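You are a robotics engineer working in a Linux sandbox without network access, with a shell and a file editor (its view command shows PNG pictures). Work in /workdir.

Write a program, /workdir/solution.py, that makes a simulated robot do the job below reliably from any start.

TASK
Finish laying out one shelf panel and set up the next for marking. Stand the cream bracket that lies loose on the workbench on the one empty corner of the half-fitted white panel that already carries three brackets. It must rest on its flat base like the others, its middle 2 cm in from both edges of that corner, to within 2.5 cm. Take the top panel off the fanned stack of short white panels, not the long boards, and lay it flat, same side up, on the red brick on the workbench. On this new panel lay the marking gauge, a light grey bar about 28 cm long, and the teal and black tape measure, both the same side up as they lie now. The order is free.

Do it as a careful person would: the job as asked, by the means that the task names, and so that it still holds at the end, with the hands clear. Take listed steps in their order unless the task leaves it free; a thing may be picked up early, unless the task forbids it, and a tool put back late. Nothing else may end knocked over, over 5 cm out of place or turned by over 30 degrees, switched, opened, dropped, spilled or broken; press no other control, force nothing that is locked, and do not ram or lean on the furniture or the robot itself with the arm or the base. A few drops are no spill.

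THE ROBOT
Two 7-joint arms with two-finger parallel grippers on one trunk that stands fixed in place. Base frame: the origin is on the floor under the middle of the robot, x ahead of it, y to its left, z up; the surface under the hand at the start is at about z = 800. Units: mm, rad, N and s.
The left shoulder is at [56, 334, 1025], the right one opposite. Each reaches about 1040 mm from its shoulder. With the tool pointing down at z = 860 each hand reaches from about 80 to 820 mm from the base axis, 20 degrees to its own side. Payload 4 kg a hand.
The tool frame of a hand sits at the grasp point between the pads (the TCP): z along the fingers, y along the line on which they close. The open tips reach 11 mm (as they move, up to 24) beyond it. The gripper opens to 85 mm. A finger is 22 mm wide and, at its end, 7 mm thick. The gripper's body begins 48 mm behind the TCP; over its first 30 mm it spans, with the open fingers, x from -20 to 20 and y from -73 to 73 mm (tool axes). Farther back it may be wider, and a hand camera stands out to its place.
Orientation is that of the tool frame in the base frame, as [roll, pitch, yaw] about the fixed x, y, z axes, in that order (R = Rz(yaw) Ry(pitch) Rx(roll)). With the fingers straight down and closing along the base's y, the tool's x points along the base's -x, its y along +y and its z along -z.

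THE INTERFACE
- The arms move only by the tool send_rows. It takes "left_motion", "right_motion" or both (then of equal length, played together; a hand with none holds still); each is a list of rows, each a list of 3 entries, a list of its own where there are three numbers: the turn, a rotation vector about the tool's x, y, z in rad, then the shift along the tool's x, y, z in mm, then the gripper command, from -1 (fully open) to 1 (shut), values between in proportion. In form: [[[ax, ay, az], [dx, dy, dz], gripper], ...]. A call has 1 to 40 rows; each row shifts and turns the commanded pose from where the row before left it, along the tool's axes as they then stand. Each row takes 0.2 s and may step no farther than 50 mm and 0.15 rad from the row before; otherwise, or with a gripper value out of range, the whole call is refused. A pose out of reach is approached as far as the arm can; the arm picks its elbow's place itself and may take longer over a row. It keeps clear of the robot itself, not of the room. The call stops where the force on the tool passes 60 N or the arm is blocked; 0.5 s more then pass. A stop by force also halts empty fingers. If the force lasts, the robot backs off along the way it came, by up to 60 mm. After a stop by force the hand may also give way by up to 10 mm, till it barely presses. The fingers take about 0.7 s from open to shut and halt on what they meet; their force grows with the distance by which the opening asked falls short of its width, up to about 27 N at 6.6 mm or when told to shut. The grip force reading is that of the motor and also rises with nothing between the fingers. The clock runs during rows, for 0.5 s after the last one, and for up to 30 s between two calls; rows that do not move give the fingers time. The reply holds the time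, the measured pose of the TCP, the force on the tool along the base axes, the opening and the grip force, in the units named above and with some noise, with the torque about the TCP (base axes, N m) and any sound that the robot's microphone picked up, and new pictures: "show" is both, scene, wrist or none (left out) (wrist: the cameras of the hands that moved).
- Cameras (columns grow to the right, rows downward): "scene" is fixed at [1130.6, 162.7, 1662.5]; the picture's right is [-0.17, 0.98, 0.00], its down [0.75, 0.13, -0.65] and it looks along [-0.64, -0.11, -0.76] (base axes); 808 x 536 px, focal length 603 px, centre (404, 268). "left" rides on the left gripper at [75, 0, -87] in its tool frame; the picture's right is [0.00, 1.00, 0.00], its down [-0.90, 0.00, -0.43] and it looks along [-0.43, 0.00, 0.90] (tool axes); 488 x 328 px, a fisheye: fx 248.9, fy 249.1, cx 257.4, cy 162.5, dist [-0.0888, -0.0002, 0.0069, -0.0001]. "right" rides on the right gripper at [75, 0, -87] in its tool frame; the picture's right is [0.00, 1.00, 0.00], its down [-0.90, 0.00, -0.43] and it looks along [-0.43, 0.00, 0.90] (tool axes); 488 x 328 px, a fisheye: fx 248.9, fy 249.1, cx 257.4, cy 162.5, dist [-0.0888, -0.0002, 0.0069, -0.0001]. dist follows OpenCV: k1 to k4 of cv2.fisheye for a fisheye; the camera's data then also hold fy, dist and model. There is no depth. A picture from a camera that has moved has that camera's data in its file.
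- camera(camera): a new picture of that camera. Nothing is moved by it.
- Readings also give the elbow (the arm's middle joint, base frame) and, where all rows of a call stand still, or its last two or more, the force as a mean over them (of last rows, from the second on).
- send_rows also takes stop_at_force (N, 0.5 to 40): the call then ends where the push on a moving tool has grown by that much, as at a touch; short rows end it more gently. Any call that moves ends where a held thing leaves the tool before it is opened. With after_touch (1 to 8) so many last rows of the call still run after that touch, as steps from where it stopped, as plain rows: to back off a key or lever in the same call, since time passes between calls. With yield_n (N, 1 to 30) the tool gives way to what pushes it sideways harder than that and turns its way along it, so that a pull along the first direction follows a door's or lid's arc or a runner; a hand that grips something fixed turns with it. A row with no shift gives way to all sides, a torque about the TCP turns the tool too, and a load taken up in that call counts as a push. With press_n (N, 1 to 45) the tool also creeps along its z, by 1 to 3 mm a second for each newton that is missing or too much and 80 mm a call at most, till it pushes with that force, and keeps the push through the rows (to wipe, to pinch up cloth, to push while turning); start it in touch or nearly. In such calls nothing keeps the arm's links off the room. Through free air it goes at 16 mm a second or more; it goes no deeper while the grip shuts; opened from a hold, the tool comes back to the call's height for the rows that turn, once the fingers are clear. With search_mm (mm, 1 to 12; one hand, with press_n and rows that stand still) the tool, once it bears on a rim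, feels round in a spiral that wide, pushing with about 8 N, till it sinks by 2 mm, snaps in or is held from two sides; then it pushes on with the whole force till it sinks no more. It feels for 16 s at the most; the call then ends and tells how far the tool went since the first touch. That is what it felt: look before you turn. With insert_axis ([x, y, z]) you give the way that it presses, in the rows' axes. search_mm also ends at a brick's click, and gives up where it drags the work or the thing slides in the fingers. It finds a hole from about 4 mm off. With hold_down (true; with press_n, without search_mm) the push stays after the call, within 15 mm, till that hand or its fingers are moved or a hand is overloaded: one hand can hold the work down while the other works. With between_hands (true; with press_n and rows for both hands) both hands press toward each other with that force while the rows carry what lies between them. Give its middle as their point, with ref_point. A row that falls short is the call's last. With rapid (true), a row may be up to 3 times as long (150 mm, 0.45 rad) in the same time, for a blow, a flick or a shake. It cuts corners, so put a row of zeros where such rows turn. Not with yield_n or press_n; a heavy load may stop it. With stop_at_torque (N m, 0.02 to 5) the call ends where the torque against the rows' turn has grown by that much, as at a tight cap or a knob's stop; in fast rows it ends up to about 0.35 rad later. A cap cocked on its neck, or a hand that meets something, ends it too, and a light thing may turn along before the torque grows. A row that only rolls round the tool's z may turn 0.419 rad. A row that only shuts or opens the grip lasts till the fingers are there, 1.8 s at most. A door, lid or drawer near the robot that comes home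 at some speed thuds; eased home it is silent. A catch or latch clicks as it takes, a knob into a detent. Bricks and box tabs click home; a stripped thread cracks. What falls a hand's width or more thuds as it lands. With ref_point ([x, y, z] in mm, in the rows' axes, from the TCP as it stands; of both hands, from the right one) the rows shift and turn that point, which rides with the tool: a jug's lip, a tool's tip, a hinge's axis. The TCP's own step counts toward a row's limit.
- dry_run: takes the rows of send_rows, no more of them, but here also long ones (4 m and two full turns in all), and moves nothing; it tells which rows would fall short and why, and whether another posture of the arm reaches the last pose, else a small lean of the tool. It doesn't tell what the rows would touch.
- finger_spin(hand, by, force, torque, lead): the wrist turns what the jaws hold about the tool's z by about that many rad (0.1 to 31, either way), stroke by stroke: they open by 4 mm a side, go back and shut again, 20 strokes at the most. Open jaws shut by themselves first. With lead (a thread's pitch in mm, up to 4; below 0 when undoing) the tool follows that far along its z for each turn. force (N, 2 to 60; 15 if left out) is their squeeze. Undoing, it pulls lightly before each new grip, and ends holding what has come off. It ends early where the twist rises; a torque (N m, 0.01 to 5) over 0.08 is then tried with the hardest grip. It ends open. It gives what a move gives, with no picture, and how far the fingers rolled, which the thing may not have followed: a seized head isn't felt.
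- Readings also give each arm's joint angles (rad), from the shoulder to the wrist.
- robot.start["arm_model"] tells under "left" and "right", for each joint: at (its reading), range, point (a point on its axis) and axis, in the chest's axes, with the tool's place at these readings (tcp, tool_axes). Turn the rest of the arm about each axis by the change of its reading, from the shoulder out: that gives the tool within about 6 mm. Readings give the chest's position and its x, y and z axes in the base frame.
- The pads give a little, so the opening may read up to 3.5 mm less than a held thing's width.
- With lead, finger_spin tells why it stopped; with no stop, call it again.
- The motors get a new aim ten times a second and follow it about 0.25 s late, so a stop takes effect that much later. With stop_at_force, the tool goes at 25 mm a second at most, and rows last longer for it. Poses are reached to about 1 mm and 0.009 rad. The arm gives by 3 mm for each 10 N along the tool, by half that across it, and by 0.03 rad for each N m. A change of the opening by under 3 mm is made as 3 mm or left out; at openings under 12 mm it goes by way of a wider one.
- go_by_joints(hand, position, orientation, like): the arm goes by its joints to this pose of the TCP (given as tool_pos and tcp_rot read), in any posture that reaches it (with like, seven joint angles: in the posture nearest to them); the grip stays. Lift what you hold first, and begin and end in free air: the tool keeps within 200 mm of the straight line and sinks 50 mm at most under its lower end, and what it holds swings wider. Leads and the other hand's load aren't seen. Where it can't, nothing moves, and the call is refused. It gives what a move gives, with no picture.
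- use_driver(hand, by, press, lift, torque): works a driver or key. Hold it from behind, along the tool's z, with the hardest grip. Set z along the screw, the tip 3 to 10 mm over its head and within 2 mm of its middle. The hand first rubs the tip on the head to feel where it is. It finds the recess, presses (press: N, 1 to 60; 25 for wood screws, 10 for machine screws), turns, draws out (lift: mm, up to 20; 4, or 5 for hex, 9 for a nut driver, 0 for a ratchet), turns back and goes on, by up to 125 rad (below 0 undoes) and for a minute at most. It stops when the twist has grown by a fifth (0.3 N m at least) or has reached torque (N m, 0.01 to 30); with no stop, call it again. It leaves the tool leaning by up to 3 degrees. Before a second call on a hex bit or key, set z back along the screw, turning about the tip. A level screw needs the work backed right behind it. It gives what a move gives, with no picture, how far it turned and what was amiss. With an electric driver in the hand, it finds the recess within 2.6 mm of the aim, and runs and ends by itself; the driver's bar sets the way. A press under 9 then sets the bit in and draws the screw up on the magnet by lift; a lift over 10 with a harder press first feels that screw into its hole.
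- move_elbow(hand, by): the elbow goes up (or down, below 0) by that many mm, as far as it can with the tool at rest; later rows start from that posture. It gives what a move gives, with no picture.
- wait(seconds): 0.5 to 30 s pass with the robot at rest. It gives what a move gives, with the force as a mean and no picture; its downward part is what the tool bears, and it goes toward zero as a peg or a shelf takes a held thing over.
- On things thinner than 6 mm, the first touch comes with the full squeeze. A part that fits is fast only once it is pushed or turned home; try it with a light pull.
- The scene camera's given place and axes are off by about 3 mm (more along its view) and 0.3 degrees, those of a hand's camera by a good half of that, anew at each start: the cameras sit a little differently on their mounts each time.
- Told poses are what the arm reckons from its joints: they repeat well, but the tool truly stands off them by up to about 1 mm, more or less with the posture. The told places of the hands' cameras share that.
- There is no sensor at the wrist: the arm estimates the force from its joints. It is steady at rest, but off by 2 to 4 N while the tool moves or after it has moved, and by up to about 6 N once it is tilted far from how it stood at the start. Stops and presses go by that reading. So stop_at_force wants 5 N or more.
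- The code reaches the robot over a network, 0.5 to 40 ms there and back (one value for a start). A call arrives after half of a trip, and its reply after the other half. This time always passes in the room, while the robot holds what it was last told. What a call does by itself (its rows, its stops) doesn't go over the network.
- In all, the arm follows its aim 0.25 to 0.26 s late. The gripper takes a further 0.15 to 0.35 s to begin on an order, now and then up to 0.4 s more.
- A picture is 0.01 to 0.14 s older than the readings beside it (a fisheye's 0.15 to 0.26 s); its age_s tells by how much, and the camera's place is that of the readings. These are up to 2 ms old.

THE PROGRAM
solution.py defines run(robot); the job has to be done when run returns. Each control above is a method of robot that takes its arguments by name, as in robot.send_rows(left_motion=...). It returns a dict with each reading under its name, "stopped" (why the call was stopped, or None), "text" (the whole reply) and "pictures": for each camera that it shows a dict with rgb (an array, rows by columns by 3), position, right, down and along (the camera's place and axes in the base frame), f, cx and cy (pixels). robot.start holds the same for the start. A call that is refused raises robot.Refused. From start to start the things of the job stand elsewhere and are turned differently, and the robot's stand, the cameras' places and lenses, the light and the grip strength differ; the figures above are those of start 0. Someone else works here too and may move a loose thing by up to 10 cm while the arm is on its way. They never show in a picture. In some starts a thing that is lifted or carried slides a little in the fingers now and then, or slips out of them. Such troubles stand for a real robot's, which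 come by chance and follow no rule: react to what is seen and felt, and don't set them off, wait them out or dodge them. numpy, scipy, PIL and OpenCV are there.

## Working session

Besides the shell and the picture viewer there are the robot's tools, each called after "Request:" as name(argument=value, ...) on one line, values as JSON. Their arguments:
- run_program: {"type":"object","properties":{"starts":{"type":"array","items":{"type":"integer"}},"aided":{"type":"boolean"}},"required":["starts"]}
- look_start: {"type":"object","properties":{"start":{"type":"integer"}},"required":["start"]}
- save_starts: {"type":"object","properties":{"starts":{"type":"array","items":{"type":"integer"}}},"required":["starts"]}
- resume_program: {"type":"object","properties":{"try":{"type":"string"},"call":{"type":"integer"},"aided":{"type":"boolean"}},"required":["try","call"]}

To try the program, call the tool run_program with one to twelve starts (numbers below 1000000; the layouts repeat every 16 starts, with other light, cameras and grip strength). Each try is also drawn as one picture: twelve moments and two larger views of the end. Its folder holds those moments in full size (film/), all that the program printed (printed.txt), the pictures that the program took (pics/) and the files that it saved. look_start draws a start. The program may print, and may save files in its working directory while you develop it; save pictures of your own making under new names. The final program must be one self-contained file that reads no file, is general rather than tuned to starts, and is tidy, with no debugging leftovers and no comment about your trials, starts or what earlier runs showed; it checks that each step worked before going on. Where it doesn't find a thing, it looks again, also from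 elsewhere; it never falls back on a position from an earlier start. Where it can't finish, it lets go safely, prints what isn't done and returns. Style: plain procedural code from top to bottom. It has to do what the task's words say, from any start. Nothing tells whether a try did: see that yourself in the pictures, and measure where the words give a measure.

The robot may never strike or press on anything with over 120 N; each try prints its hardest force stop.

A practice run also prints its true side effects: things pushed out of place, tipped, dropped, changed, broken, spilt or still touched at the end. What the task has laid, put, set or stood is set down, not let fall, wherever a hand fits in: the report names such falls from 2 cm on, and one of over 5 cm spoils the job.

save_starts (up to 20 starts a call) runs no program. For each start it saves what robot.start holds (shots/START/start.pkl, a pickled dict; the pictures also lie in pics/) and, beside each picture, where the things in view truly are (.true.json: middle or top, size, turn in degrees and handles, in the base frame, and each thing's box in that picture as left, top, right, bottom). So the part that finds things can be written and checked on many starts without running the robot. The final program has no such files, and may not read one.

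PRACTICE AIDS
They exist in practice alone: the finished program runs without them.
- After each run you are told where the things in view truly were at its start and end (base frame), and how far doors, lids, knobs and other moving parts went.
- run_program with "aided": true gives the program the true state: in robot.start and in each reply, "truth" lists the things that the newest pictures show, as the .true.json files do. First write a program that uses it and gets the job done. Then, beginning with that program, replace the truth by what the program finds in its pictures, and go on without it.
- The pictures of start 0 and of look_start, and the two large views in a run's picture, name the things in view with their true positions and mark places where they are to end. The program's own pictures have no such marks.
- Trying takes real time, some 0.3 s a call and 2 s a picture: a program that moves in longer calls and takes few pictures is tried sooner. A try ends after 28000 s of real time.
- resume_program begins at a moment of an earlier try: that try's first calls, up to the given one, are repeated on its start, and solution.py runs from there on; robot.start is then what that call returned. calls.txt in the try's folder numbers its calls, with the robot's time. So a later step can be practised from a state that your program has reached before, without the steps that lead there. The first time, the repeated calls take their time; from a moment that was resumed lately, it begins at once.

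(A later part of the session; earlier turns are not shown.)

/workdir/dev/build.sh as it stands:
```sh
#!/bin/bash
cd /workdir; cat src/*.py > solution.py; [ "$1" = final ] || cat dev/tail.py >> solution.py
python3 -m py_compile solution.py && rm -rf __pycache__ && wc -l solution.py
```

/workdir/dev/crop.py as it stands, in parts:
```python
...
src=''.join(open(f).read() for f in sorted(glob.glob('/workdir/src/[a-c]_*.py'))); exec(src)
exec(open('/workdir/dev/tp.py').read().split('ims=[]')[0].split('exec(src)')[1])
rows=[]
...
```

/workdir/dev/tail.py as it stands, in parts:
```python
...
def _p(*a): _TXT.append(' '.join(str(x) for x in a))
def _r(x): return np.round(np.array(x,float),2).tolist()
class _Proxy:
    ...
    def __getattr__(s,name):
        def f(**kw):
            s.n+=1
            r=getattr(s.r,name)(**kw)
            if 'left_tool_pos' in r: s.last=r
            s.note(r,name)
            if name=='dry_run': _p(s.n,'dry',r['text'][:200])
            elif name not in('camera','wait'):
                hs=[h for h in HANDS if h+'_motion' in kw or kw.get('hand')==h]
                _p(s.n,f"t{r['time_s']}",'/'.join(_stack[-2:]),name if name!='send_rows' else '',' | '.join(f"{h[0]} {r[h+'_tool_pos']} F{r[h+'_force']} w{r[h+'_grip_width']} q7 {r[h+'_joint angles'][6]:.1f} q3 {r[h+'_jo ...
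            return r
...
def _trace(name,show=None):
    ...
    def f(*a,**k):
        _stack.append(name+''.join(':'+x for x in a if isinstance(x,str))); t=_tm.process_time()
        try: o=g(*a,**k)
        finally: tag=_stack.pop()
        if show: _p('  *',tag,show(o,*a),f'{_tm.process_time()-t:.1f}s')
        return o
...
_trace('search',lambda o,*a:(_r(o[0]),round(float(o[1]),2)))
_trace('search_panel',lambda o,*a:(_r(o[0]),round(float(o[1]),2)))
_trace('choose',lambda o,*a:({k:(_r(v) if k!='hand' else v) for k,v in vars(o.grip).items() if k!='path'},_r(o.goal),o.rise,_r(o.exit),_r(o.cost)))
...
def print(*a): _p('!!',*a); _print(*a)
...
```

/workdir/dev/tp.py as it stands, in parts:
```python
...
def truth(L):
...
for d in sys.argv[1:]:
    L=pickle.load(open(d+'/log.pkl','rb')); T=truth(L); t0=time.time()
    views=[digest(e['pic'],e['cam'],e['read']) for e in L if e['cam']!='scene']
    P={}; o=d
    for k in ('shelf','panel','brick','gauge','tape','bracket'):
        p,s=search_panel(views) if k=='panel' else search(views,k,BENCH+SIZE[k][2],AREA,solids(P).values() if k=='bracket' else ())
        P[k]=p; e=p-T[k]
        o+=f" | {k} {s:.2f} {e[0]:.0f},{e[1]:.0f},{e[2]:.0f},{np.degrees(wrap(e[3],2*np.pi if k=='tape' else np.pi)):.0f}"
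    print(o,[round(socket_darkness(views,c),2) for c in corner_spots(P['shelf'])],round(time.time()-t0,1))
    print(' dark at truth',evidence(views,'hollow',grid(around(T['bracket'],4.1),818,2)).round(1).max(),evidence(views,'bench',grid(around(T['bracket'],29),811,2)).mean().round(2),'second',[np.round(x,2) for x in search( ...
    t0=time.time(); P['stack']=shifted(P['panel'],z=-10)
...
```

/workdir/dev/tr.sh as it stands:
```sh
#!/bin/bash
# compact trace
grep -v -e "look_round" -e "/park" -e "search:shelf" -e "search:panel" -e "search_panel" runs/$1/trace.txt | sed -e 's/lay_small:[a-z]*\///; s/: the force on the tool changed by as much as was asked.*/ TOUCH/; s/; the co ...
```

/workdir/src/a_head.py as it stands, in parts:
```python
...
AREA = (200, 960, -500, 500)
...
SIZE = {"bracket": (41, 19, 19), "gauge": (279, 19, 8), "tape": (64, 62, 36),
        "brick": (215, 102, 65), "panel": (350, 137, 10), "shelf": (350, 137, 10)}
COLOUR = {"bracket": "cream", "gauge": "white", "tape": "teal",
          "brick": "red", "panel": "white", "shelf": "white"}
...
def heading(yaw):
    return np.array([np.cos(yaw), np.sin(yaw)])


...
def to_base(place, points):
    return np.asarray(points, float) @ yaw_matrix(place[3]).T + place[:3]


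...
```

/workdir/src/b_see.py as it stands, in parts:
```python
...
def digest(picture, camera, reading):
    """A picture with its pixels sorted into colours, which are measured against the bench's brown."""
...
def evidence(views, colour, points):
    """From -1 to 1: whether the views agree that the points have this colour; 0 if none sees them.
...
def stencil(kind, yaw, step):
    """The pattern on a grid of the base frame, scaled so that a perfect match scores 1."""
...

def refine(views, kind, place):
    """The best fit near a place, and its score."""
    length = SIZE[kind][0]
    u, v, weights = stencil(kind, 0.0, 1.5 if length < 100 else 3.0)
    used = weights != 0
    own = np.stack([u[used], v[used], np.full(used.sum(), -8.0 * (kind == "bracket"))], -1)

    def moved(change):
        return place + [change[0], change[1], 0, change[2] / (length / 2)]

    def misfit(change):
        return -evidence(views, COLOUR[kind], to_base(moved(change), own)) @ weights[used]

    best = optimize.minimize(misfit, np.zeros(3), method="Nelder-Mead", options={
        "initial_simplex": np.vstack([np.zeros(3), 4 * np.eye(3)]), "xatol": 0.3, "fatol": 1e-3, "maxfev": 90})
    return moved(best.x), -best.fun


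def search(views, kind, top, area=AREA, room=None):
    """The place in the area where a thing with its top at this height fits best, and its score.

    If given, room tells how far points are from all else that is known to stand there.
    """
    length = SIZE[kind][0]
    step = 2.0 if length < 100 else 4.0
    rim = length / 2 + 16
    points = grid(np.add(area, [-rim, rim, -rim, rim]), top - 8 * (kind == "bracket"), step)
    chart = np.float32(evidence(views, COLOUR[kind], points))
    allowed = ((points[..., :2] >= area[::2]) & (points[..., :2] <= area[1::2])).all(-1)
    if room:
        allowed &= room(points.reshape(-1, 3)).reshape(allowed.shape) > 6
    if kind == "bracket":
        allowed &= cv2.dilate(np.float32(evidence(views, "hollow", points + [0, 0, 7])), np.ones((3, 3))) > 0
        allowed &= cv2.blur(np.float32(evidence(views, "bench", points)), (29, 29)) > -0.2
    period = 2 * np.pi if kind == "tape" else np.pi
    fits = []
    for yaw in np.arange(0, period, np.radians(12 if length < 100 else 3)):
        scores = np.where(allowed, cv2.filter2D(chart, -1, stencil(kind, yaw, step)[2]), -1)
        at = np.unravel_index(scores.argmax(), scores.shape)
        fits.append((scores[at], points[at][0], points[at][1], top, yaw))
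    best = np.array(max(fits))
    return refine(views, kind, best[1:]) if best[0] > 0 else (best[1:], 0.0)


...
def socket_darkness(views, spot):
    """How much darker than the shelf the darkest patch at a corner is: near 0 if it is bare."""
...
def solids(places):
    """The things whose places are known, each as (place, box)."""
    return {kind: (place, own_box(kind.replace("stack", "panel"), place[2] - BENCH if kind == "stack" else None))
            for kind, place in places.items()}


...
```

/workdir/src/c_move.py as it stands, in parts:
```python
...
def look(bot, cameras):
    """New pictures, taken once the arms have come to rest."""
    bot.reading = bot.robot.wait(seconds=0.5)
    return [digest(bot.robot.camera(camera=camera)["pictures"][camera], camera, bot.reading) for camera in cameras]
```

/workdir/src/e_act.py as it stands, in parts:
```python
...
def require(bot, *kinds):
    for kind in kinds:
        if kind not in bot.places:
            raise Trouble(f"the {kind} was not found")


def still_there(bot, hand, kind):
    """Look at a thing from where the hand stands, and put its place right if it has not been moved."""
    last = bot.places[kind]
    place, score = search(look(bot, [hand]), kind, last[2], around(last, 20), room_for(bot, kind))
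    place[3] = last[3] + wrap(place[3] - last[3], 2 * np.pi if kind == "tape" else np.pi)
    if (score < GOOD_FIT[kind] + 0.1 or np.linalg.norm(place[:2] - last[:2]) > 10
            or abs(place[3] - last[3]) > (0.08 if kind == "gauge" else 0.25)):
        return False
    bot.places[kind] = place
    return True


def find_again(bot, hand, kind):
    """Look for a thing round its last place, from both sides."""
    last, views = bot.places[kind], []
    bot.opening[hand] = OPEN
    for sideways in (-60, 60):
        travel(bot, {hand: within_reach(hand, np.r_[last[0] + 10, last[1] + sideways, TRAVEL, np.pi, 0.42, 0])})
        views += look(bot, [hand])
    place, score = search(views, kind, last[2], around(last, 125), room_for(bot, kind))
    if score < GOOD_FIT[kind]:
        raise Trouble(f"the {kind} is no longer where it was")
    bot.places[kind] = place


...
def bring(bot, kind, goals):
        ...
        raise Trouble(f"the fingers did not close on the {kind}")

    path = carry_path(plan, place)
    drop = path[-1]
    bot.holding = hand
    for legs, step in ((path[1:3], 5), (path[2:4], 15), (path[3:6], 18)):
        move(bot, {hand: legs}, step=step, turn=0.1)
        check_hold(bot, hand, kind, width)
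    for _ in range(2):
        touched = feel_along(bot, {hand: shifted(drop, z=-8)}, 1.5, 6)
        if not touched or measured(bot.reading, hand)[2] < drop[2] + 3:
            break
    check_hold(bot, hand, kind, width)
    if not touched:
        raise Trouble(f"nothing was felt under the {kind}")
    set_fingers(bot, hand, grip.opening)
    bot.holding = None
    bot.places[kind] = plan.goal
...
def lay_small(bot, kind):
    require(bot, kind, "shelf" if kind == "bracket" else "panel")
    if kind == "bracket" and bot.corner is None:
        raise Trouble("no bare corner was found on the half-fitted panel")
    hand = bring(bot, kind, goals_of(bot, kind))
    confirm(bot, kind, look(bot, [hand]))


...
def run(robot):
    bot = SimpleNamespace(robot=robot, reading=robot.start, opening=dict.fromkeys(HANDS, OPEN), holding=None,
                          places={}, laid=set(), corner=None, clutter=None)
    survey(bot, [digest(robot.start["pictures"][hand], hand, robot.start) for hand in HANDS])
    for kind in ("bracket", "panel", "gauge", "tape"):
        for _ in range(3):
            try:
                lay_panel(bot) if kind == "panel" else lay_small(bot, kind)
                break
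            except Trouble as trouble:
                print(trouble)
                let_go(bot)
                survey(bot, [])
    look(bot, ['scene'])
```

View /workdir/dev/t.png

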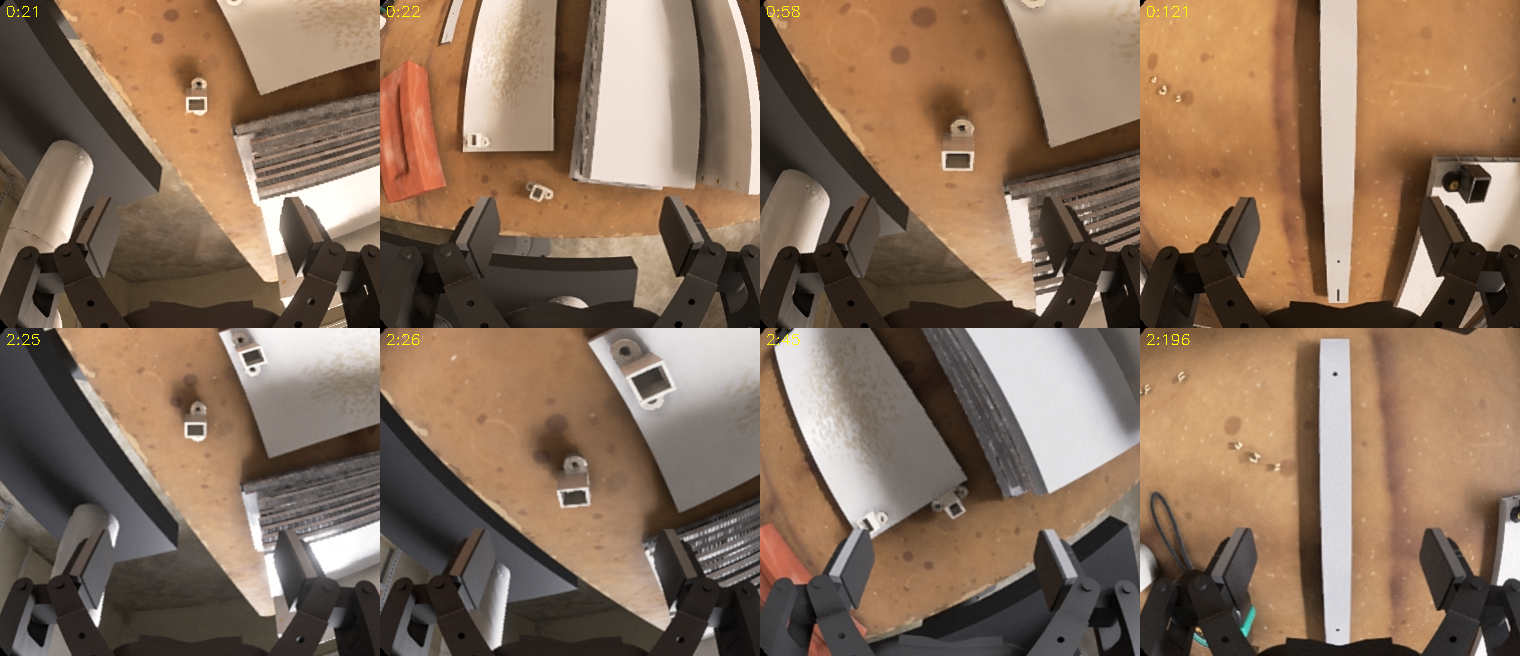

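```bash
cd /workdir && python3 - <<'E'
s=open('src/b_see.py').read()
s=s.replace('''        scores = np.where(allowed, cv2.filter2D(chart, -1, stencil(kind, yaw, step)[2]), -1)
''','''        scores = np.where(allowed, cv2.filter2D(chart, -1, stencil(kind, yaw, step)[2]), -1)
        for end in (1, -1) if kind == "panel" else ():
            scores -= ndimage.shift(cv2.blur(chart, (7, 7)) > 0, end * (length / 2 + 30) / step * heading(yaw), order=0)
''')
old=s[s.index('def refine('):s.index('def search(')]
new='''def refine(views, kind, place):
    """The best fit near a place, and its score."""
    length = SIZE[kind][0]
    u, v, weights = stencil(kind, 0.0, 1.5 if length < 100 else 3.0)
    used = weights != 0
    own = np.stack([u, v, np.zeros(u.shape)], -1)
    if kind == "bracket":
        own[..., 2] = -16 * (np.abs(u) > 8 + 5 * (weights < 0))
    socket = own[(np.abs(u) < 4) & (np.abs(v) < 6)]

    def moved(change):
        return place + [change[0], change[1], 0, change[2] / (length / 2)]

    def misfit(change):
        score = evidence(views, COLOUR[kind], to_base(moved(change), own[used])) @ weights[used]
        if kind == "bracket":
            score = 0.8 * score + 0.2 * evidence(views, "hollow", to_base(moved(change), socket)).mean()
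        return 0.001 * np.hypot(*change[:2]) - score

    best = optimize.minimize(misfit, np.zeros(3), method="Nelder-Mead", options={
        "initial_simplex": np.vstack([np.zeros(3), 4 * np.eye(3)]), "xatol": 0.3, "fatol": 1e-3, "maxfev": 90})
    return moved(best.x), -best.fun


'''
s=s.replace(old,new)
open('src/b_see.py','w').write(s)

s=open('src/e_act.py').read()
old=s[s.index('def still_there('):s.index('def find_again(')]
new='''def still_there(bot, hand, kind):
    """Look at a thing from where the hand stands, and put its place right if it has not been moved."""
    last = bot.places[kind]
    place, score = refine(look(bot, [hand]), kind, last)
    if score < 0.3 or np.linalg.norm(place[:2] - last[:2]) > 12:
        return False
    bot.places[kind] = place
    return True


'''
s=s.replace(old,new)
s=s.replace('''    require(bot, kind, "shelf" if kind == "bracket" else "panel")
''','''    require(bot, kind, "shelf" if kind == "bracket" else "panel")
    if kind != "bracket" and "panel" not in bot.laid:
        return
''')
s=s.replace("        for _ in range(3):\n            try:","        for _ in range(2):\n            try:")
open('src/e_act.py','w').write(s)

s=open('dev/tail.py').read()
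s=s.replace('''                _p(s.n,f"t{r['time_s']}",''','''                kd=[x.split(':')[1] for x in _stack if x.startswith('bring:')] or (['panel'] if 'lay_panel' in _stack else [])
                nm={'bracket':'shelf bracket','gauge':'marking gauge strip','tape':'tape measure','panel':'shelf panel'}.get(kd[0]) if kd else None
                tt=[t for t in r.get('truth') or [] if t['name']==nm and 'centre' in t]
                if tt and hs:
                    t=min(tt,key=lambda t:np.linalg.norm(np.array(t['centre'])-r[hs[0]+'_tool_pos'])); tr=f"T{t['centre']} y{t['yaw']} tl{t['tilt']}"
                else: tr=''
                _p(s.n,f"t{r['time_s']}",tr,''')
s=s.replace("_trace('search_panel'","_trace('refine',lambda o,*a:(_r(o[0]),round(float(o[1]),2)) if _stack and _stack[-1].startswith(('still','lay_panel','confirm')) else None)\n_trace('search_panel'")
s=s.replace("        if show: _p('  *',tag,show(o,*a),f'{_tm.process_time()-t:.1f}s')","        if show and show(o,*a) is not None: _p('  *',tag,show(o,*a),f'{_tm.process_time()-t:.1f}s')")
open('dev/tail.py','w').write(s)
E
cat > dev/tb.py <<'E'
import sys,pickle,time,glob
src=''.join(open(f).read() for f in sorted(glob.glob('/workdir/src/[a-c]_*.py'))); exec(src)
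key=sys.argv[1]; nm={'bracket':'shelf bracket','gauge':'marking gauge strip','tape':'tape measure'}[key]
rng=np.random.default_rng(0)
for d in sys.argv[2:]:
    L=pickle.load(open(d+'/log.pkl','rb')); o=[]
    for i,e in enumerate(L):
        if 'still_there' in e['tag'] and key in e['tag'] and len(o)<6:
            tt=[t for t in e['truth'] if t['name']==nm and t['foot_top_z'][0]<802]
            if not tt: continue
            t=tt[0]; T=np.array([*t['centre'][:2],800+SIZE[key][2],np.radians(t['yaw'])])
            v=[digest(e['pic'],e['cam'],e['read'])]
            p,s=refine(v,key,T+rng.normal(0,1,4)*[3,3,0,0.1 if key!='gauge' else 0.02]); E=p-T
            o.append(f"{i}:{s:.2f}({E[0]:.0f},{E[1]:.0f},{np.degrees(E[3]):.0f})")
    print(d[5:],*o)
E
python3 dev/tb.py bracket runs/008_start{0,1,2,3}; python3 dev/tb.py gauge runs/008_start{0,1,2}; python3 dev/tb.py tape runs/008_start{0,1,2}
python3 - <<'E'
s=open('/workdir/dev/tp.py').read()
s=s.replace("for e in L if e['cam']!='scene']","for e in L[:21] if e['cam']!='scene']").replace("truth(L); t0","truth(L[:21]); t0").replace(",AREA,solids(P).values() if k=='bracket' else ())",")")
s='\n'.join(l for l in s.split('\n') if 'dark at truth' not in l)
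s=s.replace("round(socket_darkness(views,c),2)","round(float(socket_darkness(views,c)),2)")
open('/workdir/dev/tp.py','w').write(s)
E
python3 dev/tp.py runs/008_start{0,1,3,2}; dev/build.sh
```

```text
008_start0 21:0.67(2,-0,-12) 24:0.63(2,0,-4) 27:0.67(2,0,-5) 30:0.66(1,-0,-6) 51:0.63(1,0,-10) 54:0.67(1,-0,-5)
008_start1 21:0.66(-1,-0,9) 24:0.83(-2,-3,-5) 25:0.85(-2,-3,-10)
008_start2 21:0.78(-1,-0,-11) 22:0.41(1,1,3) 25:0.78(-1,-1,-12) 26:0.63(0,1,4) 45:0.44(-3,-0,2) 48:0.44(-3,0,2)
008_start3 21:0.85(-1,-3,5) 22:0.85(-0,-3,8)
008_start0 120:0.78(2,0,0) 121:0.41(1,-0,-0) 124:0.78(2,0,-0) 125:0.42(-6,-0,-0) 128:0.78(2,0,0) 129:0.41(2,-0,-0)
008_start1 83:0.84(-2,2,-0) 84:0.42(-2,1,0) 87:0.81(-0,2,-0) 88:0.42(-1,1,-0) 91:0.81(-1,2,-0) 92:0.42(1,1,-0)
008_start2 195:0.70(1,-0,-1) 196:0.56(0,0,-1)
008_start0 222:0.78(2,-0,-2) 223:0.82(2,-1,-2)
008_start1 27:0.76(-0,1,-0) 28:0.80(0,-0,-1) 185:0.76(-0,0,-1) 186:0.81(0,-0,-1)
008_start2 215:0.74(1,-0,-2) 216:0.75(0,1,1)
runs/008_start0 | shelf 0.70 3,3,0,0 | panel 0.62 2,1,0,-0 | brick 0.52 5,3,0,1 | gauge 0.85 1,1,0,0 | tape 0.59 1,1,0,0 | bracket 0.51 3,1,0,-0 [0.85, 0.83, 0.57, 0.04] 6.8
map 1.5
runs/008_start1 | shelf 0.77 0,4,0,0 | panel 0.55 1,-1,0,-1 | brick 0.54 1,2,0,-1 | gauge 0.88 -1,3,0,0 | tape 0.53 -0,1,0,0 | bracket 0.56 1,3,0,2 [0.94, 0.9, 0.63, 0.04] 7.2
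map 1.3
runs/008_start3 | shelf 0.73 0,2,0,0 | panel 0.59 1,1,0,-0 | brick 0.51 1,3,0,-0 | gauge 0.83 0,1,0,0 | tape 0.55 2,0,0,-2 | bracket 0.47 2,0,0,-4 [0.91, 0.89, 0.69, 0.04] 7.3
map 1.4
runs/008_start2 | shelf 0.76 0,2,0,0 | panel 0.50 1,1,0,-1 | brick 0.53 3,2,0,-0 | gauge 0.90 -0,1,0,-0 | tape 0.55 0,1,0,-0 | bracket 0.60 1,-0,0,-2 [0.85, 0.85, 0.63, 0.02] 6.9
map 1.4
1105 solution.py
```

View /workdir/dev/t.png

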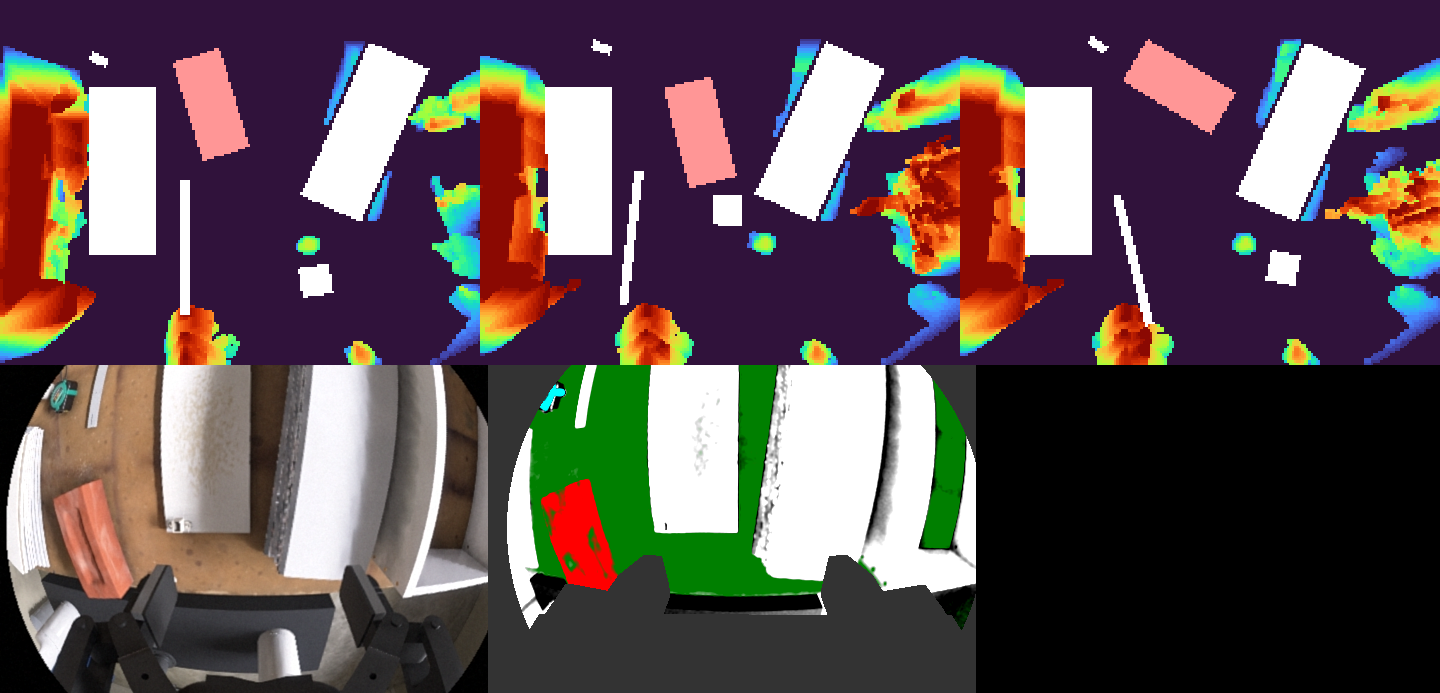

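Request:
run_program(starts=[0,1,2,3,4,5], aided=true)

```text
start 0: the program ran to its end; ended at 206 s after 124 calls; force stops 0; side effects: none; picture: runs/009_start0/film.png
truly, at the start (base frame, mm): shelf bracket middle [318.0, -298.0, 809.0], turned 66.0 degrees; front corner of the half-fitted panel's bare end top [388.0, -293.0, 810.0], turned 0.0 degrees; shelf panel middle [470.0, 256.0, 885.0], turned -24.0 degrees; brick middle [410.0, -66.0, 832.0], turned 16.0 degrees; marking gauge strip middle [710.0, -120.0, 804.0], turned 0.0 degrees; tape measure middle [780.0, 153.0, 818.0], turned 98.0 degrees; shelf panel middle [468.0, 250.0, 875.0], turned -24.0 degrees; shelf panel middle [471.0, 262.0, 865.0], turned -22.0 degrees; shelf panel middle [469.0, 261.0, 855.0], turned -20.0 degrees; shelf panel middle [470.0, 262.0, 845.0], turned -18.0 degrees; shelf panel middle [471.0, 263.0, 835.0], turned -16.0 degrees; shelf panel middle [466.0, 261.0, 825.0], turned -13.0 degrees; shelf panel middle [459.0, 256.0, 815.0], turned -12.0 degrees; shelf panel middle [453.0, 253.0, 805.0], turned -10.0 degrees; crumpled paper wipe middle [435.0, 407.0, 812.0], its own corners [[419.0, 455.0, 808.0], [402.0, 350.0, 805.0], [475.0, 361.0, 813.0], [450.0, 468.0, 815.0]], 67% lying open; shelf bracket middle [390.0, -207.0, 819.0], turned -90.0 degrees
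truly, at the end (base frame, mm): shelf bracket middle [397.0, -295.0, 819.0], turned 90.0 degrees; front corner of the half-fitted panel's bare end top [388.0, -293.0, 810.0], turned 0.0 degrees; shelf panel middle [414.0, -63.0, 870.0], turned 19.0 degrees; brick middle [410.0, -66.0, 832.0], turned 16.0 degrees; marking gauge strip middle [401.0, -28.0, 879.0], turned 18.0 degrees; tape measure middle [421.0, -83.0, 893.0], turned 165.0 degrees; tape lock middle [385.0, -82.0, 893.0], slid to 7.0 (shut 0.0, open 7.0); tape hook middle [401.0, -106.0, 893.0], slid to -0.0 (shut 0.0, open 400.0); wrist loop middle [487.0, -55.0, 878.0]; long drawer board middle [626.0, -454.0, 885.0], turned -6.0 degrees; long drawer board middle [626.0, -452.0, 875.0], turned -6.0 degrees; shelf bracket middle [390.0, -207.0, 819.0], turned -90.0 degrees; long drawer board middle [628.0, -453.0, 865.0], turned -6.0 degrees; long drawer board middle [627.0, -449.0, 855.0], turned -6.0 degrees; long drawer board middle [630.0, -451.0, 845.0], turned -6.0 degrees; long drawer board middle [630.0, -446.0, 835.0], turned -6.0 degrees
truly, parts that move: spray button slides from 0 (shut) to 4 (open) mm: -0 at the start, -0 to -0 on the way, -0 at the end; pincers handle turns from 0 (shut) to 30 (open) degrees: -0 at the start, -0 to -0 on the way, -0 at the end; battery release button slides from 0 (shut) to 4 (open) mm: -0 at the start, -0 to -0 on the way, -0 at the end; charge gauge key slides from 0 (shut) to 2 (open) mm: -0 at the start, -0 to -0 on the way, -0 at the end; tape hook slides from 0 (shut) to 400 (open) mm: -0 at the start, -0 to -0 on the way, -0 at the end; blower trigger slides from 0 (shut) to 7 (open) mm: -0 at the start, -0 to -0 on the way, -0 at the end; tape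 lock slides from 0 (shut) to 7 (open) mm: 0 at the start, 0 to 7 on the way, 7 at the end

start 1: the program ran to its end; ended at 246 s after 144 calls; force stops 0; side effects: none; picture: runs/009_start1/film.png
truly, at the start (base frame, mm): shelf bracket middle [295.0, -253.0, 809.0], turned -112.0 degrees; front corner of the half-fitted panel's bare end top [388.0, -343.0, 810.0], turned 0.0 degrees; shelf panel middle [470.0, 206.0, 885.0], turned -24.0 degrees; brick middle [471.0, -47.0, 832.0], turned 15.0 degrees; marking gauge strip middle [693.0, -192.0, 804.0], turned -7.0 degrees; tape measure middle [634.0, 12.0, 818.0], turned 178.0 degrees; shelf panel middle [468.0, 200.0, 875.0], turned -24.0 degrees; shelf panel middle [471.0, 212.0, 865.0], turned -22.0 degrees; shelf panel middle [469.0, 211.0, 855.0], turned -20.0 degrees; shelf panel middle [470.0, 212.0, 845.0], turned -18.0 degrees; shelf panel middle [471.0, 213.0, 835.0], turned -16.0 degrees; shelf panel middle [466.0, 211.0, 825.0], turned -13.0 degrees; shelf panel middle [459.0, 206.0, 815.0], turned -12.0 degrees; shelf panel middle [453.0, 203.0, 805.0], turned -10.0 degrees; shelf bracket middle [390.0, -257.0, 819.0], turned -90.0 degrees; half-fitted shelf panel middle [550.0, -300.0, 805.0], turned 0.0 degrees
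truly, at the end (base frame, mm): shelf bracket middle [397.0, -347.0, 819.0], turned -90.0 degrees; front corner of the half-fitted panel's bare end top [388.0, -343.0, 810.0], turned 0.0 degrees; shelf panel middle [477.0, -44.0, 870.0], turned 7.0 degrees; brick middle [471.0, -47.0, 832.0], turned 15.0 degrees; marking gauge strip middle [471.0, -6.0, 879.0], turned 6.0 degrees; tape measure middle [472.0, -66.0, 893.0], turned 156.0 degrees; tape hook middle [449.0, -86.0, 893.0], slid to -0.0 (shut 0.0, open 400.0); wrist loop middle [536.0, -46.0, 885.0]; long drawer board middle [626.0, -504.0, 885.0], turned -6.0 degrees; long drawer board middle [626.0, -502.0, 875.0], turned -6.0 degrees; long drawer board middle [628.0, -503.0, 865.0], turned -6.0 degrees; long drawer board middle [627.0, -499.0, 855.0], turned -6.0 degrees; long drawer board middle [630.0, -501.0, 845.0], turned -6.0 degrees; shelf bracket middle [390.0, -257.0, 819.0], turned -90.0 degrees; long drawer board middle [630.0, -496.0, 835.0], turned -6.0 degrees; long drawer board middle [630.0, -499.0, 825.0], turned -6.0 degrees
truly, parts that move: tape lock slides from 0 (shut) to 7 (open) mm: 0 at the start, 0 to 0 on the way, 0 at the end; pincers handle turns from 0 (shut) to 30 (open) degrees: -0 at the start, -0 to -0 on the way, -0 at the end; spray button slides from 0 (shut) to 4 (open) mm: -0 at the start, -0 to -0 on the way, -0 at the end; tape hook slides from 0 (shut) to 400 (open) mm: -0 at the start, -0 to -0 on the way, -0 at the end; hinge arm turns from 0 (shut) to 100 (open) degrees: -0 at the start, -0 to -0 on the way, -0 at the end; charge gauge key slides from 0 (shut) to 2 (open) mm: -0 at the start, -0 to -0 on the way, -0 at the end; battery release button slides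 from 0 (shut) to 4 (open) mm: -0 at the start, -0 to -0 on the way, -0 at the end; blower trigger slides from 0 (shut) to 7 (open) mm: -0 at the start, -0 to -0 on the way, -0 at the end

start 2: the program ran to its end; ended at 283 s after 194 calls; force stops 0; side effects: none; picture: runs/009_start2/film.png
truly, at the start (base frame, mm): shelf bracket middle [282.0, -113.0, 809.0], turned 56.0 degrees; front corner of the half-fitted panel's bare end top [388.0, -243.0, 810.0], turned 0.0 degrees; shelf panel middle [470.0, 306.0, 885.0], turned -24.0 degrees; brick middle [361.0, 33.0, 832.0], turned 10.0 degrees; marking gauge strip middle [713.0, 7.0, 804.0], turned -6.0 degrees; tape measure middle [666.0, 113.0, 818.0], turned 164.0 degrees; shelf panel middle [468.0, 300.0, 875.0], turned -24.0 degrees; shelf panel middle [471.0, 312.0, 865.0], turned -22.0 degrees; shelf panel middle [469.0, 311.0, 855.0], turned -20.0 degrees; shelf panel middle [470.0, 312.0, 845.0], turned -18.0 degrees; shelf panel middle [471.0, 313.0, 835.0], turned -16.0 degrees; shelf panel middle [466.0, 311.0, 825.0], turned -13.0 degrees; shelf bracket middle [390.0, -157.0, 819.0], turned -90.0 degrees; shelf panel middle [459.0, 306.0, 815.0], turned -12.0 degrees; shelf panel middle [453.0, 303.0, 805.0], turned -10.0 degrees; half-fitted shelf panel middle [550.0, -200.0, 805.0], turned 0.0 degrees
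truly, at the end (base frame, mm): shelf bracket middle [396.0, -245.0, 819.0], turned 90.0 degrees; front corner of the half-fitted panel's bare end top [388.0, -243.0, 810.0], turned 0.0 degrees; shelf panel middle [347.0, 33.0, 870.0], turned 7.0 degrees; brick middle [361.0, 33.0, 832.0], turned 10.0 degrees; marking gauge strip middle [711.0, 14.0, 804.0], turned -5.0 degrees; tape measure middle [367.0, 12.0, 893.0], turned 155.0 degrees; tape hook middle [344.0, -7.0, 893.0], slid to -0.0 (shut 0.0, open 400.0); wrist loop middle [437.0, 29.0, 878.0]; long drawer board middle [626.0, -404.0, 885.0], turned -6.0 degrees; long drawer board middle [626.0, -402.0, 875.0], turned -6.0 degrees; long drawer board middle [628.0, -403.0, 865.0], turned -6.0 degrees; shelf bracket middle [390.0, -157.0, 819.0], turned -90.0 degrees; long drawer board middle [627.0, -399.0, 855.0], turned -6.0 degrees; long drawer board middle [630.0, -401.0, 845.0], turned -6.0 degrees; long drawer board middle [630.0, -396.0, 835.0], turned -6.0 degrees; long drawer board middle [630.0, -399.0, 825.0], turned -6.0 degrees
truly, parts that move: spray button slides from 0 (shut) to 4 (open) mm: -0 at the start, -0 to -0 on the way, -0 at the end; pincers handle turns from 0 (shut) to 30 (open) degrees: -0 at the start, -0 to -0 on the way, -0 at the end; tape lock slides from 0 (shut) to 7 (open) mm: 0 at the start, 0 to 0 on the way, 0 at the end; charge gauge key slides from 0 (shut) to 2 (open) mm: -0 at the start, -0 to -0 on the way, -0 at the end; battery release button slides from 0 (shut) to 4 (open) mm: -0 at the start, -0 to -0 on the way, -0 at the end; blower trigger slides from 0 (shut) to 7 (open) mm: -0 at the start, -0 to -0 on the way, -0 at the end; tape hook slides from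 0 (shut) to 400 (open) mm: -0 at the start, -0 to -0 on the way, -0 at the end
the left hand did not get where it was sent (stopped in row 7 (left hand): the held thing left the tool; the commanded pose is now the measured one)
there is no way to move the gauge

start 3: the program ran to its end; ended at 297 s after 186 calls; force stops 0; side effects: none; picture: runs/009_start3/film.png
truly, at the start (base frame, mm): shelf bracket middle [289.0, -217.0, 809.0], turned 58.0 degrees; front corner of the half-fitted panel's bare end top [388.0, -343.0, 810.0], turned 0.0 degrees; shelf panel middle [470.0, 206.0, 885.0], turned -24.0 degrees; brick middle [376.0, -49.0, 832.0], turned -121.0 degrees; marking gauge strip middle [738.0, -143.0, 804.0], turned -166.0 degrees; tape measure middle [753.0, 170.0, 818.0], turned 171.0 degrees; shelf panel middle [468.0, 200.0, 875.0], turned -24.0 degrees; shelf panel middle [471.0, 212.0, 865.0], turned -22.0 degrees; shelf panel middle [469.0, 211.0, 855.0], turned -20.0 degrees; shelf panel middle [470.0, 212.0, 845.0], turned -18.0 degrees; shelf panel middle [471.0, 213.0, 835.0], turned -16.0 degrees; shelf panel middle [466.0, 211.0, 825.0], turned -13.0 degrees; shelf panel middle [459.0, 206.0, 815.0], turned -12.0 degrees; shelf panel middle [453.0, 203.0, 805.0], turned -10.0 degrees; shelf bracket middle [390.0, -257.0, 819.0], turned -90.0 degrees; crumpled paper wipe middle [435.0, 357.0, 812.0], its own corners [[419.0, 405.0, 808.0], [402.0, 300.0, 805.0], [475.0, 311.0, 813.0], [450.0, 418.0, 815.0]], 67% lying open
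truly, at the end (base frame, mm): shelf bracket middle [395.0, -342.0, 819.0], turned 89.0 degrees; front corner of the half-fitted panel's bare end top [388.0, -343.0, 810.0], turned 0.0 degrees; shelf panel middle [379.0, -47.0, 870.0], turned 19.0 degrees; brick middle [376.0, -49.0, 832.0], turned -121.0 degrees; marking gauge strip middle [368.0, -9.0, 879.0], turned -162.0 degrees; tape measure middle [387.0, -66.0, 893.0], turned -10.0 degrees; tape lock middle [421.0, -70.0, 893.0], slid to 0.0 (shut 0.0, open 7.0); tape hook middle [404.0, -42.0, 893.0], slid to -0.0 (shut 0.0, open 400.0); wrist loop middle [324.0, -100.0, 878.0]; long drawer board middle [626.0, -504.0, 885.0], turned -6.0 degrees; long drawer board middle [626.0, -502.0, 875.0], turned -6.0 degrees; long drawer board middle [628.0, -503.0, 865.0], turned -6.0 degrees; long drawer board middle [627.0, -499.0, 855.0], turned -6.0 degrees; shelf bracket middle [390.0, -257.0, 819.0], turned -90.0 degrees; long drawer board middle [630.0, -501.0, 845.0], turned -6.0 degrees; long drawer board middle [630.0, -496.0, 835.0], turned -6.0 degrees
truly, parts that move: pincers handle turns from 0 (shut) to 30 (open) degrees: -0 at the start, -0 to -0 on the way, -0 at the end; spray button slides from 0 (shut) to 4 (open) mm: -0 at the start, -0 to -0 on the way, -0 at the end; hinge arm turns from 0 (shut) to 100 (open) degrees: -0 at the start, -0 to -0 on the way, -0 at the end; charge gauge key slides from 0 (shut) to 2 (open) mm: -0 at the start, -0 to -0 on the way, -0 at the end; battery release button slides from 0 (shut) to 4 (open) mm: -0 at the start, -0 to -0 on the way, -0 at the end; tape hook slides from 0 (shut) to 400 (open) mm: -0 at the start, -0 to -0 on the way, -0 at the end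; blower trigger slides from 0 (shut) to 7 (open) mm: -0 at the start, -0 to -0 on the way, -0 at the end; tape lock slides from 0 (shut) to 7 (open) mm: 0 at the start, 0 to 0 on the way, 0 at the end
the fingers met something on their way to the gauge

start 4: the program ran to its end; ended at 4 s after 1 calls; force stops 0; side effects: none; picture: runs/009_start4/film.png
truly, at the start (base frame, mm): shelf bracket middle [376.0, -121.0, 809.0], turned -61.0 degrees; front corner of the half-fitted panel's bare end top [338.0, -293.0, 810.0], turned 0.0 degrees; shelf panel middle [420.0, 256.0, 885.0], turned -24.0 degrees; brick middle [396.0, 39.0, 832.0], turned 9.0 degrees; marking gauge strip middle [660.0, -120.0, 804.0], turned 0.0 degrees; tape measure middle [645.0, -31.0, 818.0], turned 125.0 degrees; shelf panel middle [418.0, 250.0, 875.0], turned -24.0 degrees; shelf panel middle [421.0, 262.0, 865.0], turned -22.0 degrees; shelf panel middle [419.0, 261.0, 855.0], turned -20.0 degrees; shelf panel middle [420.0, 262.0, 845.0], turned -18.0 degrees; shelf panel middle [421.0, 263.0, 835.0], turned -16.0 degrees; shelf panel middle [416.0, 261.0, 825.0], turned -13.0 degrees; shelf panel middle [409.0, 256.0, 815.0], turned -12.0 degrees; shelf panel middle [403.0, 253.0, 805.0], turned -10.0 degrees; shelf bracket middle [340.0, -207.0, 819.0], turned -90.0 degrees; half-fitted shelf panel middle [500.0, -250.0, 805.0], turned 0.0 degrees
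truly, at the end (base frame, mm): shelf bracket middle [376.0, -121.0, 809.0], turned -61.0 degrees; front corner of the half-fitted panel's bare end top [338.0, -293.0, 810.0], turned 0.0 degrees; shelf panel middle [420.0, 256.0, 885.0], turned -24.0 degrees; brick middle [396.0, 39.0, 832.0], turned 9.0 degrees; marking gauge strip middle [660.0, -120.0, 804.0], turned 0.0 degrees; tape measure middle [645.0, -31.0, 818.0], turned 125.0 degrees; long drawer board middle [576.0, -454.0, 885.0], turned -6.0 degrees; long drawer board middle [576.0, -452.0, 875.0], turned -6.0 degrees; long drawer board middle [578.0, -453.0, 865.0], turned -6.0 degrees; long drawer board middle [577.0, -449.0, 855.0], turned -6.0 degrees; long drawer board middle [580.0, -451.0, 845.0], turned -6.0 degrees; shelf panel middle [418.0, 250.0, 875.0], turned -24.0 degrees; spray button middle [655.0, 140.0, 915.0], slid to -0.0 (shut 0.0, open 4.0); long drawer board middle [580.0, -446.0, 835.0], turned -6.0 degrees; half-fitted shelf panel middle [500.0, -250.0, 805.0], turned 0.0 degrees; sprayer collar middle [655.0, 140.0, 898.0], turned 110.0 degrees
truly, parts that move: spray button slides from 0 (shut) to 4 (open) mm: -0 at the start, -0 to -0 on the way, -0 at the end
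^^^^^^
  File "solution.py", line 1086, in f
    try: o=g(*a,**k)
           ~^^^^^^^^
  File "solution.py", line 797, in look_round
    travel(bot, {hand: within_reach(hand, np.array([x - offset, y + offset, TRAVEL + 45, np.pi, lean, 0]))
    ~~~~~~^^^^^^^^^^^^^^^^^^^^^^^^^^^^^^^^^^^^^^^^^^^^^^^^^^^^^^^^^^^^^^^^^^^^^^^^^^^^^^^^^^^^^^^^^^^^^^^^
                 for hand, y in (("left", left), ("right", right))})
                 ^^^^^^^^^^^^^^^^^^^^^^^^^^^^^^^^^^^^^^^^^^^^^^^^^^^
  File "solution.py", line 520, in travel
    move(bot, {hand: way_over(bot, hand, end) for hand, end in ends.items()})
    ~~~~^^^^^^^^^^^^^^^^^^^^^^^^^^^^^^^^^^^^^^^^^^^^^^^^^^^^^^^^^^^^^^^^^^^^^
  File "solution.py", line 483, in move
    raise Trouble(f"the {hand} hand did not get where it was sent ({stopped or 'out of reach'})")
<run_path>.Trouble: the left hand did not get where it was sent (out of reach)

start 5: the program ran to its end; ended at 271 s after 181 calls; force stops 0; side effects: none; picture: runs/009_start5/film.png
truly, at the start (base frame, mm): shelf bracket middle [304.0, -215.0, 809.0], turned -20.0 degrees; front corner of the half-fitted panel's bare end top [388.0, -243.0, 810.0], turned 0.0 degrees; shelf panel middle [470.0, 306.0, 885.0], turned -24.0 degrees; brick middle [399.0, 46.0, 832.0], turned 16.0 degrees; marking gauge strip middle [630.0, -65.0, 804.0], turned 1.0 degrees; tape measure middle [623.0, 112.0, 818.0], turned 156.0 degrees; shelf panel middle [468.0, 300.0, 875.0], turned -24.0 degrees; shelf panel middle [471.0, 312.0, 865.0], turned -22.0 degrees; shelf panel middle [469.0, 311.0, 855.0], turned -20.0 degrees; shelf panel middle [470.0, 312.0, 845.0], turned -18.0 degrees; shelf panel middle [471.0, 313.0, 835.0], turned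 -16.0 degrees; shelf panel middle [466.0, 311.0, 825.0], turned -13.0 degrees; shelf panel middle [459.0, 306.0, 815.0], turned -12.0 degrees; shelf panel middle [453.0, 303.0, 805.0], turned -10.0 degrees; shelf bracket middle [390.0, -157.0, 819.0], turned -90.0 degrees; spray button middle [705.0, 190.0, 915.0], slid to -0.0 (shut 0.0, open 4.0)
truly, at the end (base frame, mm): shelf bracket middle [398.0, -250.0, 819.0], turned -90.0 degrees; front corner of the half-fitted panel's bare end top [388.0, -243.0, 810.0], turned 0.0 degrees; shelf panel middle [403.0, 48.0, 870.0], turned -30.0 degrees; brick middle [399.0, 46.0, 832.0], turned 16.0 degrees; marking gauge strip middle [630.0, -65.0, 804.0], turned 1.0 degrees; tape measure middle [390.0, 33.0, 893.0], turned 119.0 degrees; tape hook middle [360.0, 31.0, 893.0], slid to -0.0 (shut 0.0, open 400.0); wrist loop middle [456.0, 5.0, 878.0]; long drawer board middle [626.0, -404.0, 885.0], turned -6.0 degrees; long drawer board middle [626.0, -402.0, 875.0], turned -6.0 degrees; long drawer board middle [628.0, -403.0, 865.0], turned -6.0 degrees; long drawer board middle [627.0, -399.0, 855.0], turned -6.0 degrees; long drawer board middle [630.0, -401.0, 845.0], turned -6.0 degrees; shelf bracket middle [390.0, -157.0, 819.0], turned -90.0 degrees; long drawer board middle [630.0, -396.0, 835.0], turned -6.0 degrees; long drawer board middle [630.0, -399.0, 825.0], turned -6.0 degrees
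truly, parts that move: spray button slides from 0 (shut) to 4 (open) mm: -0 at the start, -0 to -0 on the way, -0 at the end; tape lock slides from 0 (shut) to 7 (open) mm: 0 at the start, 0 to 0 on the way, 0 at the end; tape hook slides from 0 (shut) to 400 (open) mm: -0 at the start, -0 to -0 on the way, -0 at the end; pincers handle turns from 0 (shut) to 30 (open) degrees: -0 at the start, -0 to -0 on the way, -0 at the end; charge gauge key slides from 0 (shut) to 2 (open) mm: -0 at the start, -0 to -0 on the way, -0 at the end; battery release button slides from 0 (shut) to 4 (open) mm: -0 at the start, -0 to -0 on the way, -0 at the end; blower trigger slides from 0 (shut) to 7 (open) mm: -0 at the start, -0 to -0 on the way, -0 at the end
there is no way to move the gauge
there is no way to move the gauge
```

```bash
cd /workdir && echo == 0; dev/tr.sh 009_start0 250 | grep -A12 "choose:tape" | grep -v refine | cut -c1-230 | head -9; echo == 2;  dev/tr.sh 009_start2 200 | grep -B6 -A1 "left the tool$" | head -9;  dev/tr.sh 009_start2 200 | grep -A12 -m2 "search:gauge" | tail -13 | grep -e dry -e search; echo == 3;  dev/tr.sh 009_start3 230 | grep -B8 "met something" | grep -v refine; echo == 4; cat runs/009_start4/trace.txt; python3 -c "
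import pickle
L=pickle.load(open('runs/009_start4/log.pkl','rb')); print({k:v for k,v in L[0]['read'].items() if 'pos' in k or 'joint' in k})"; echo == 5; grep -e dry -e plan_panel runs/009_start5/trace.txt | cut -c1-250 | head -12
```

```text
== 0
  * choose:tape ({'turn': 1.31, 'middle': [0.49, -0.13], 'width': 74.98, 'gap': 5.0, 'cost': 10.17, 'along': -0.15, 'across': 0.2, 'hand': 'left', 'opening': 85.0}, [421.87, -84.51, 911.0, 2.93], 80, [30.0, 0.0], 15.35) 3.3s
105 t174.6 T[780.0, 153.0, 818.0] y98.0 tl0 bring:tape  l [769.2, 183.9, 954.1] F[-1.2, -1.6, 0.9] w85.0 q7 -0.0 q3 -0.2  
108 t179.3 T[780.0, 153.0, 818.0] y98.0 tl0 bring:tape  l [782.4, 166.1, 885.6] F[0.4, -2.3, 1.3] w85.0 q7 0.0 q3 -0.2  
111 t181.5 T[780.0, 153.0, 818.0] y98.0 tl0 bring:tape  l [783.1, 165.3, 880.5] F[1.6, -3.2, 0.8] w85.0 q7 0.0 q3 -0.2  
112 t184.7 T[780.0, 153.0, 818.0] y98.0 tl0 bring:tape/feel_along  l [781.4, 156.5, 829.4] F[-1.2, -2.7, 1.6] w85.0 q7 0.0 q3 -0.2  
113 t186.3 T[783.0, 154.0, 818.0] y92.0 tl0 bring:tape  l [781.1, 156.9, 830.8] F[-0.2, -2.3, 2.7] w75.9 q7 0.0 q3 -0.2  
114 t187.8 T[792.0, 157.0, 831.0] y92.0 tl1 bring:tape  l [790.0, 159.3, 843.7] F[-0.3, -2.3, -2.2] w75.9 q7 0.0 q3 -0.2  
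115 t190.6 T[754.0, 163.0, 972.0] y92.0 tl4 bring:tape  l [752.4, 165.7, 983.9] F[-0.8, -2.2, -1.4] w75.6 q7 -0.0 q3 -0.2  
116 t196.9 T[421.0, -83.0, 911.0] y164.0 tl4 bring:tape  l [417.9, -84.4, 923.5] F[0.7, -3.5, -0.2] w75.6 q7 -2.1 q3 0.2  
== 2
88 t142.1 T[713.0, 7.0, 804.0] y-6.0 tl0 bring:gauge  l [686.9, 8.7, 854.7] F[0.0, 0.9, 0.9] w85.1 q7 -0.5 q3 -0.0  
  * refine:gauge ([690.52, 10.86, 808.0, 3.03], 0.43) 0.0s
91 t144.8 T[713.0, 7.0, 804.0] y-6.0 tl0 bring:gauge  l [686.9, 9.8, 850.6] F[-0.4, 0.7, -0.3] w44.5 q7 -0.5 q3 -0.1  
92 t146.5 T[713.0, 7.0, 804.0] y-6.0 tl0 bring:gauge/feel_along  l [686.9, 9.9, 826.6] F[0.1, -0.3, -1.0] w44.5 q7 -0.5 q3 -0.0  
93 t147.8 T[713.0, 8.0, 804.0] y-7.0 tl0 bring:gauge  l [686.9, 9.9, 827.1] F[0.0, -0.2, -0.2] w19.3 q7 -0.5 q3 -0.0  
94 t149.1 T[713.0, 8.0, 820.0] y-7.0 tl0 bring:gauge  l [686.9, 10.0, 843.6] F[-0.3, -1.2, -4.5] w19.3 q7 -0.5 q3 -0.0  
95 t150.9 T[711.0, 14.0, 804.0] y-5.0 tl0 bring:gauge  l [687.5, 11.1, 911.7] F[0.1, -1.4, -1.2] w0.0 q7 -0.4 q3 -0.1 stopped in row 7 (left): the held thing left the tool
!! the left hand did not get where it was sent (stopped in row 7 (left): the held thing left the tool
96 t152.0  let_go  l [687.5, 11.1, 911.8] F[-0.1, -1.3, -1.0] w22.0 q7 -0.4 q3 -0.1  
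  * search:gauge ([925.22, 503.28, 808.0, 2.18], 0.45) 0.6s
  * search:tape ([666.22, 113.72, 836.0, 2.85], 0.55) 0.7s
  * search:gauge ([926.45, 501.82, 808.0, 2.18], 0.46) 0.5s
174 dry every row is in reach
== 3
84 dry every row is in reach
  * choose:gauge ({'turn': 0.0, 'middle': [40.0, 0.0], 'width': 19.0, 'gap': 0.8, 'cost': 32.7, 'along': -0.45, 'across': -0.2, 'hand': 'left', 'opening': 44.0}, [389.15, -82.87, 883.0, 3.46], 155, [0.0, 0.0], 40.37) 3.9s
85 t142.3 T[738.0, -143.0, 804.0] y-166.0 tl0 bring:gauge  l [837.6, 476.0, 957.1] F[0.0, 0.2, 2.4] w85.3 q7 1.3 q3 0.1  
88 t148.1 T[738.0, -143.0, 804.0] y-166.0 tl0 bring:gauge  l [851.2, 493.2, 857.9] F[-1.3, 0.3, 2.1] w85.3 q7 1.4 q3 0.0  
91 t150.8 T[738.0, -143.0, 804.0] y-166.0 tl0 bring:gauge  l [850.5, 492.7, 856.4] F[0.3, -0.3, 6.1] w43.9 q7 1.4 q3 0.0  
92 t152.0 T[738.0, -143.0, 804.0] y-166.0 tl0 bring:gauge/feel_along  l [850.2, 493.2, 856.1] F[-1.0, -0.1, 5.2] w44.5 q7 1.4 q3 0.0 stopped in row 4 (left) TOUCH
!! the fingers met something on their way to the gauge
== 4
1 t4.3  survey/look_round  l [426.0, 38.3, 1093.6] F[0.8, 0.4, -0.8] w85.3 q7 -0.1 q3 1.6 | r [442.1, -352.7, 1095.8] F[2.1, 1.2, -0.3] w85.3 q7 1.2 q3 -0.2  left hand out of reach, approached as far as the arm can: row 17 (row 17: joint 1 at its end (1 is at the shoulder); short by 14.0 mm and 0.122 rad){'left_tool_pos': [388.8, 245.4, 1114.8], 'left_joint angles': [2.253, -0.59, 1.272, 1.602, 0.567, 1.707, 2.194], 'right_tool_pos': [429.7, -162.1, 1123.0], 'right_joint angles': [-0.007, 0.269, -0.593, 1.347, 0.148, 1.569, 2.574], 'chest position': [0.0, -0.0, 1025.0]}
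== 5
38 dry every row is in reach
  * plan_panel [([403.04, 48.04, 875.0, -0.52], 1.56, [0.0, 0.05]), ([403.04, 48.04, 875.0, -0.63], 1.7, [0.0, 0.0])] 1.0s
67 dry every row is in reach
161 dry every row is in reach
```

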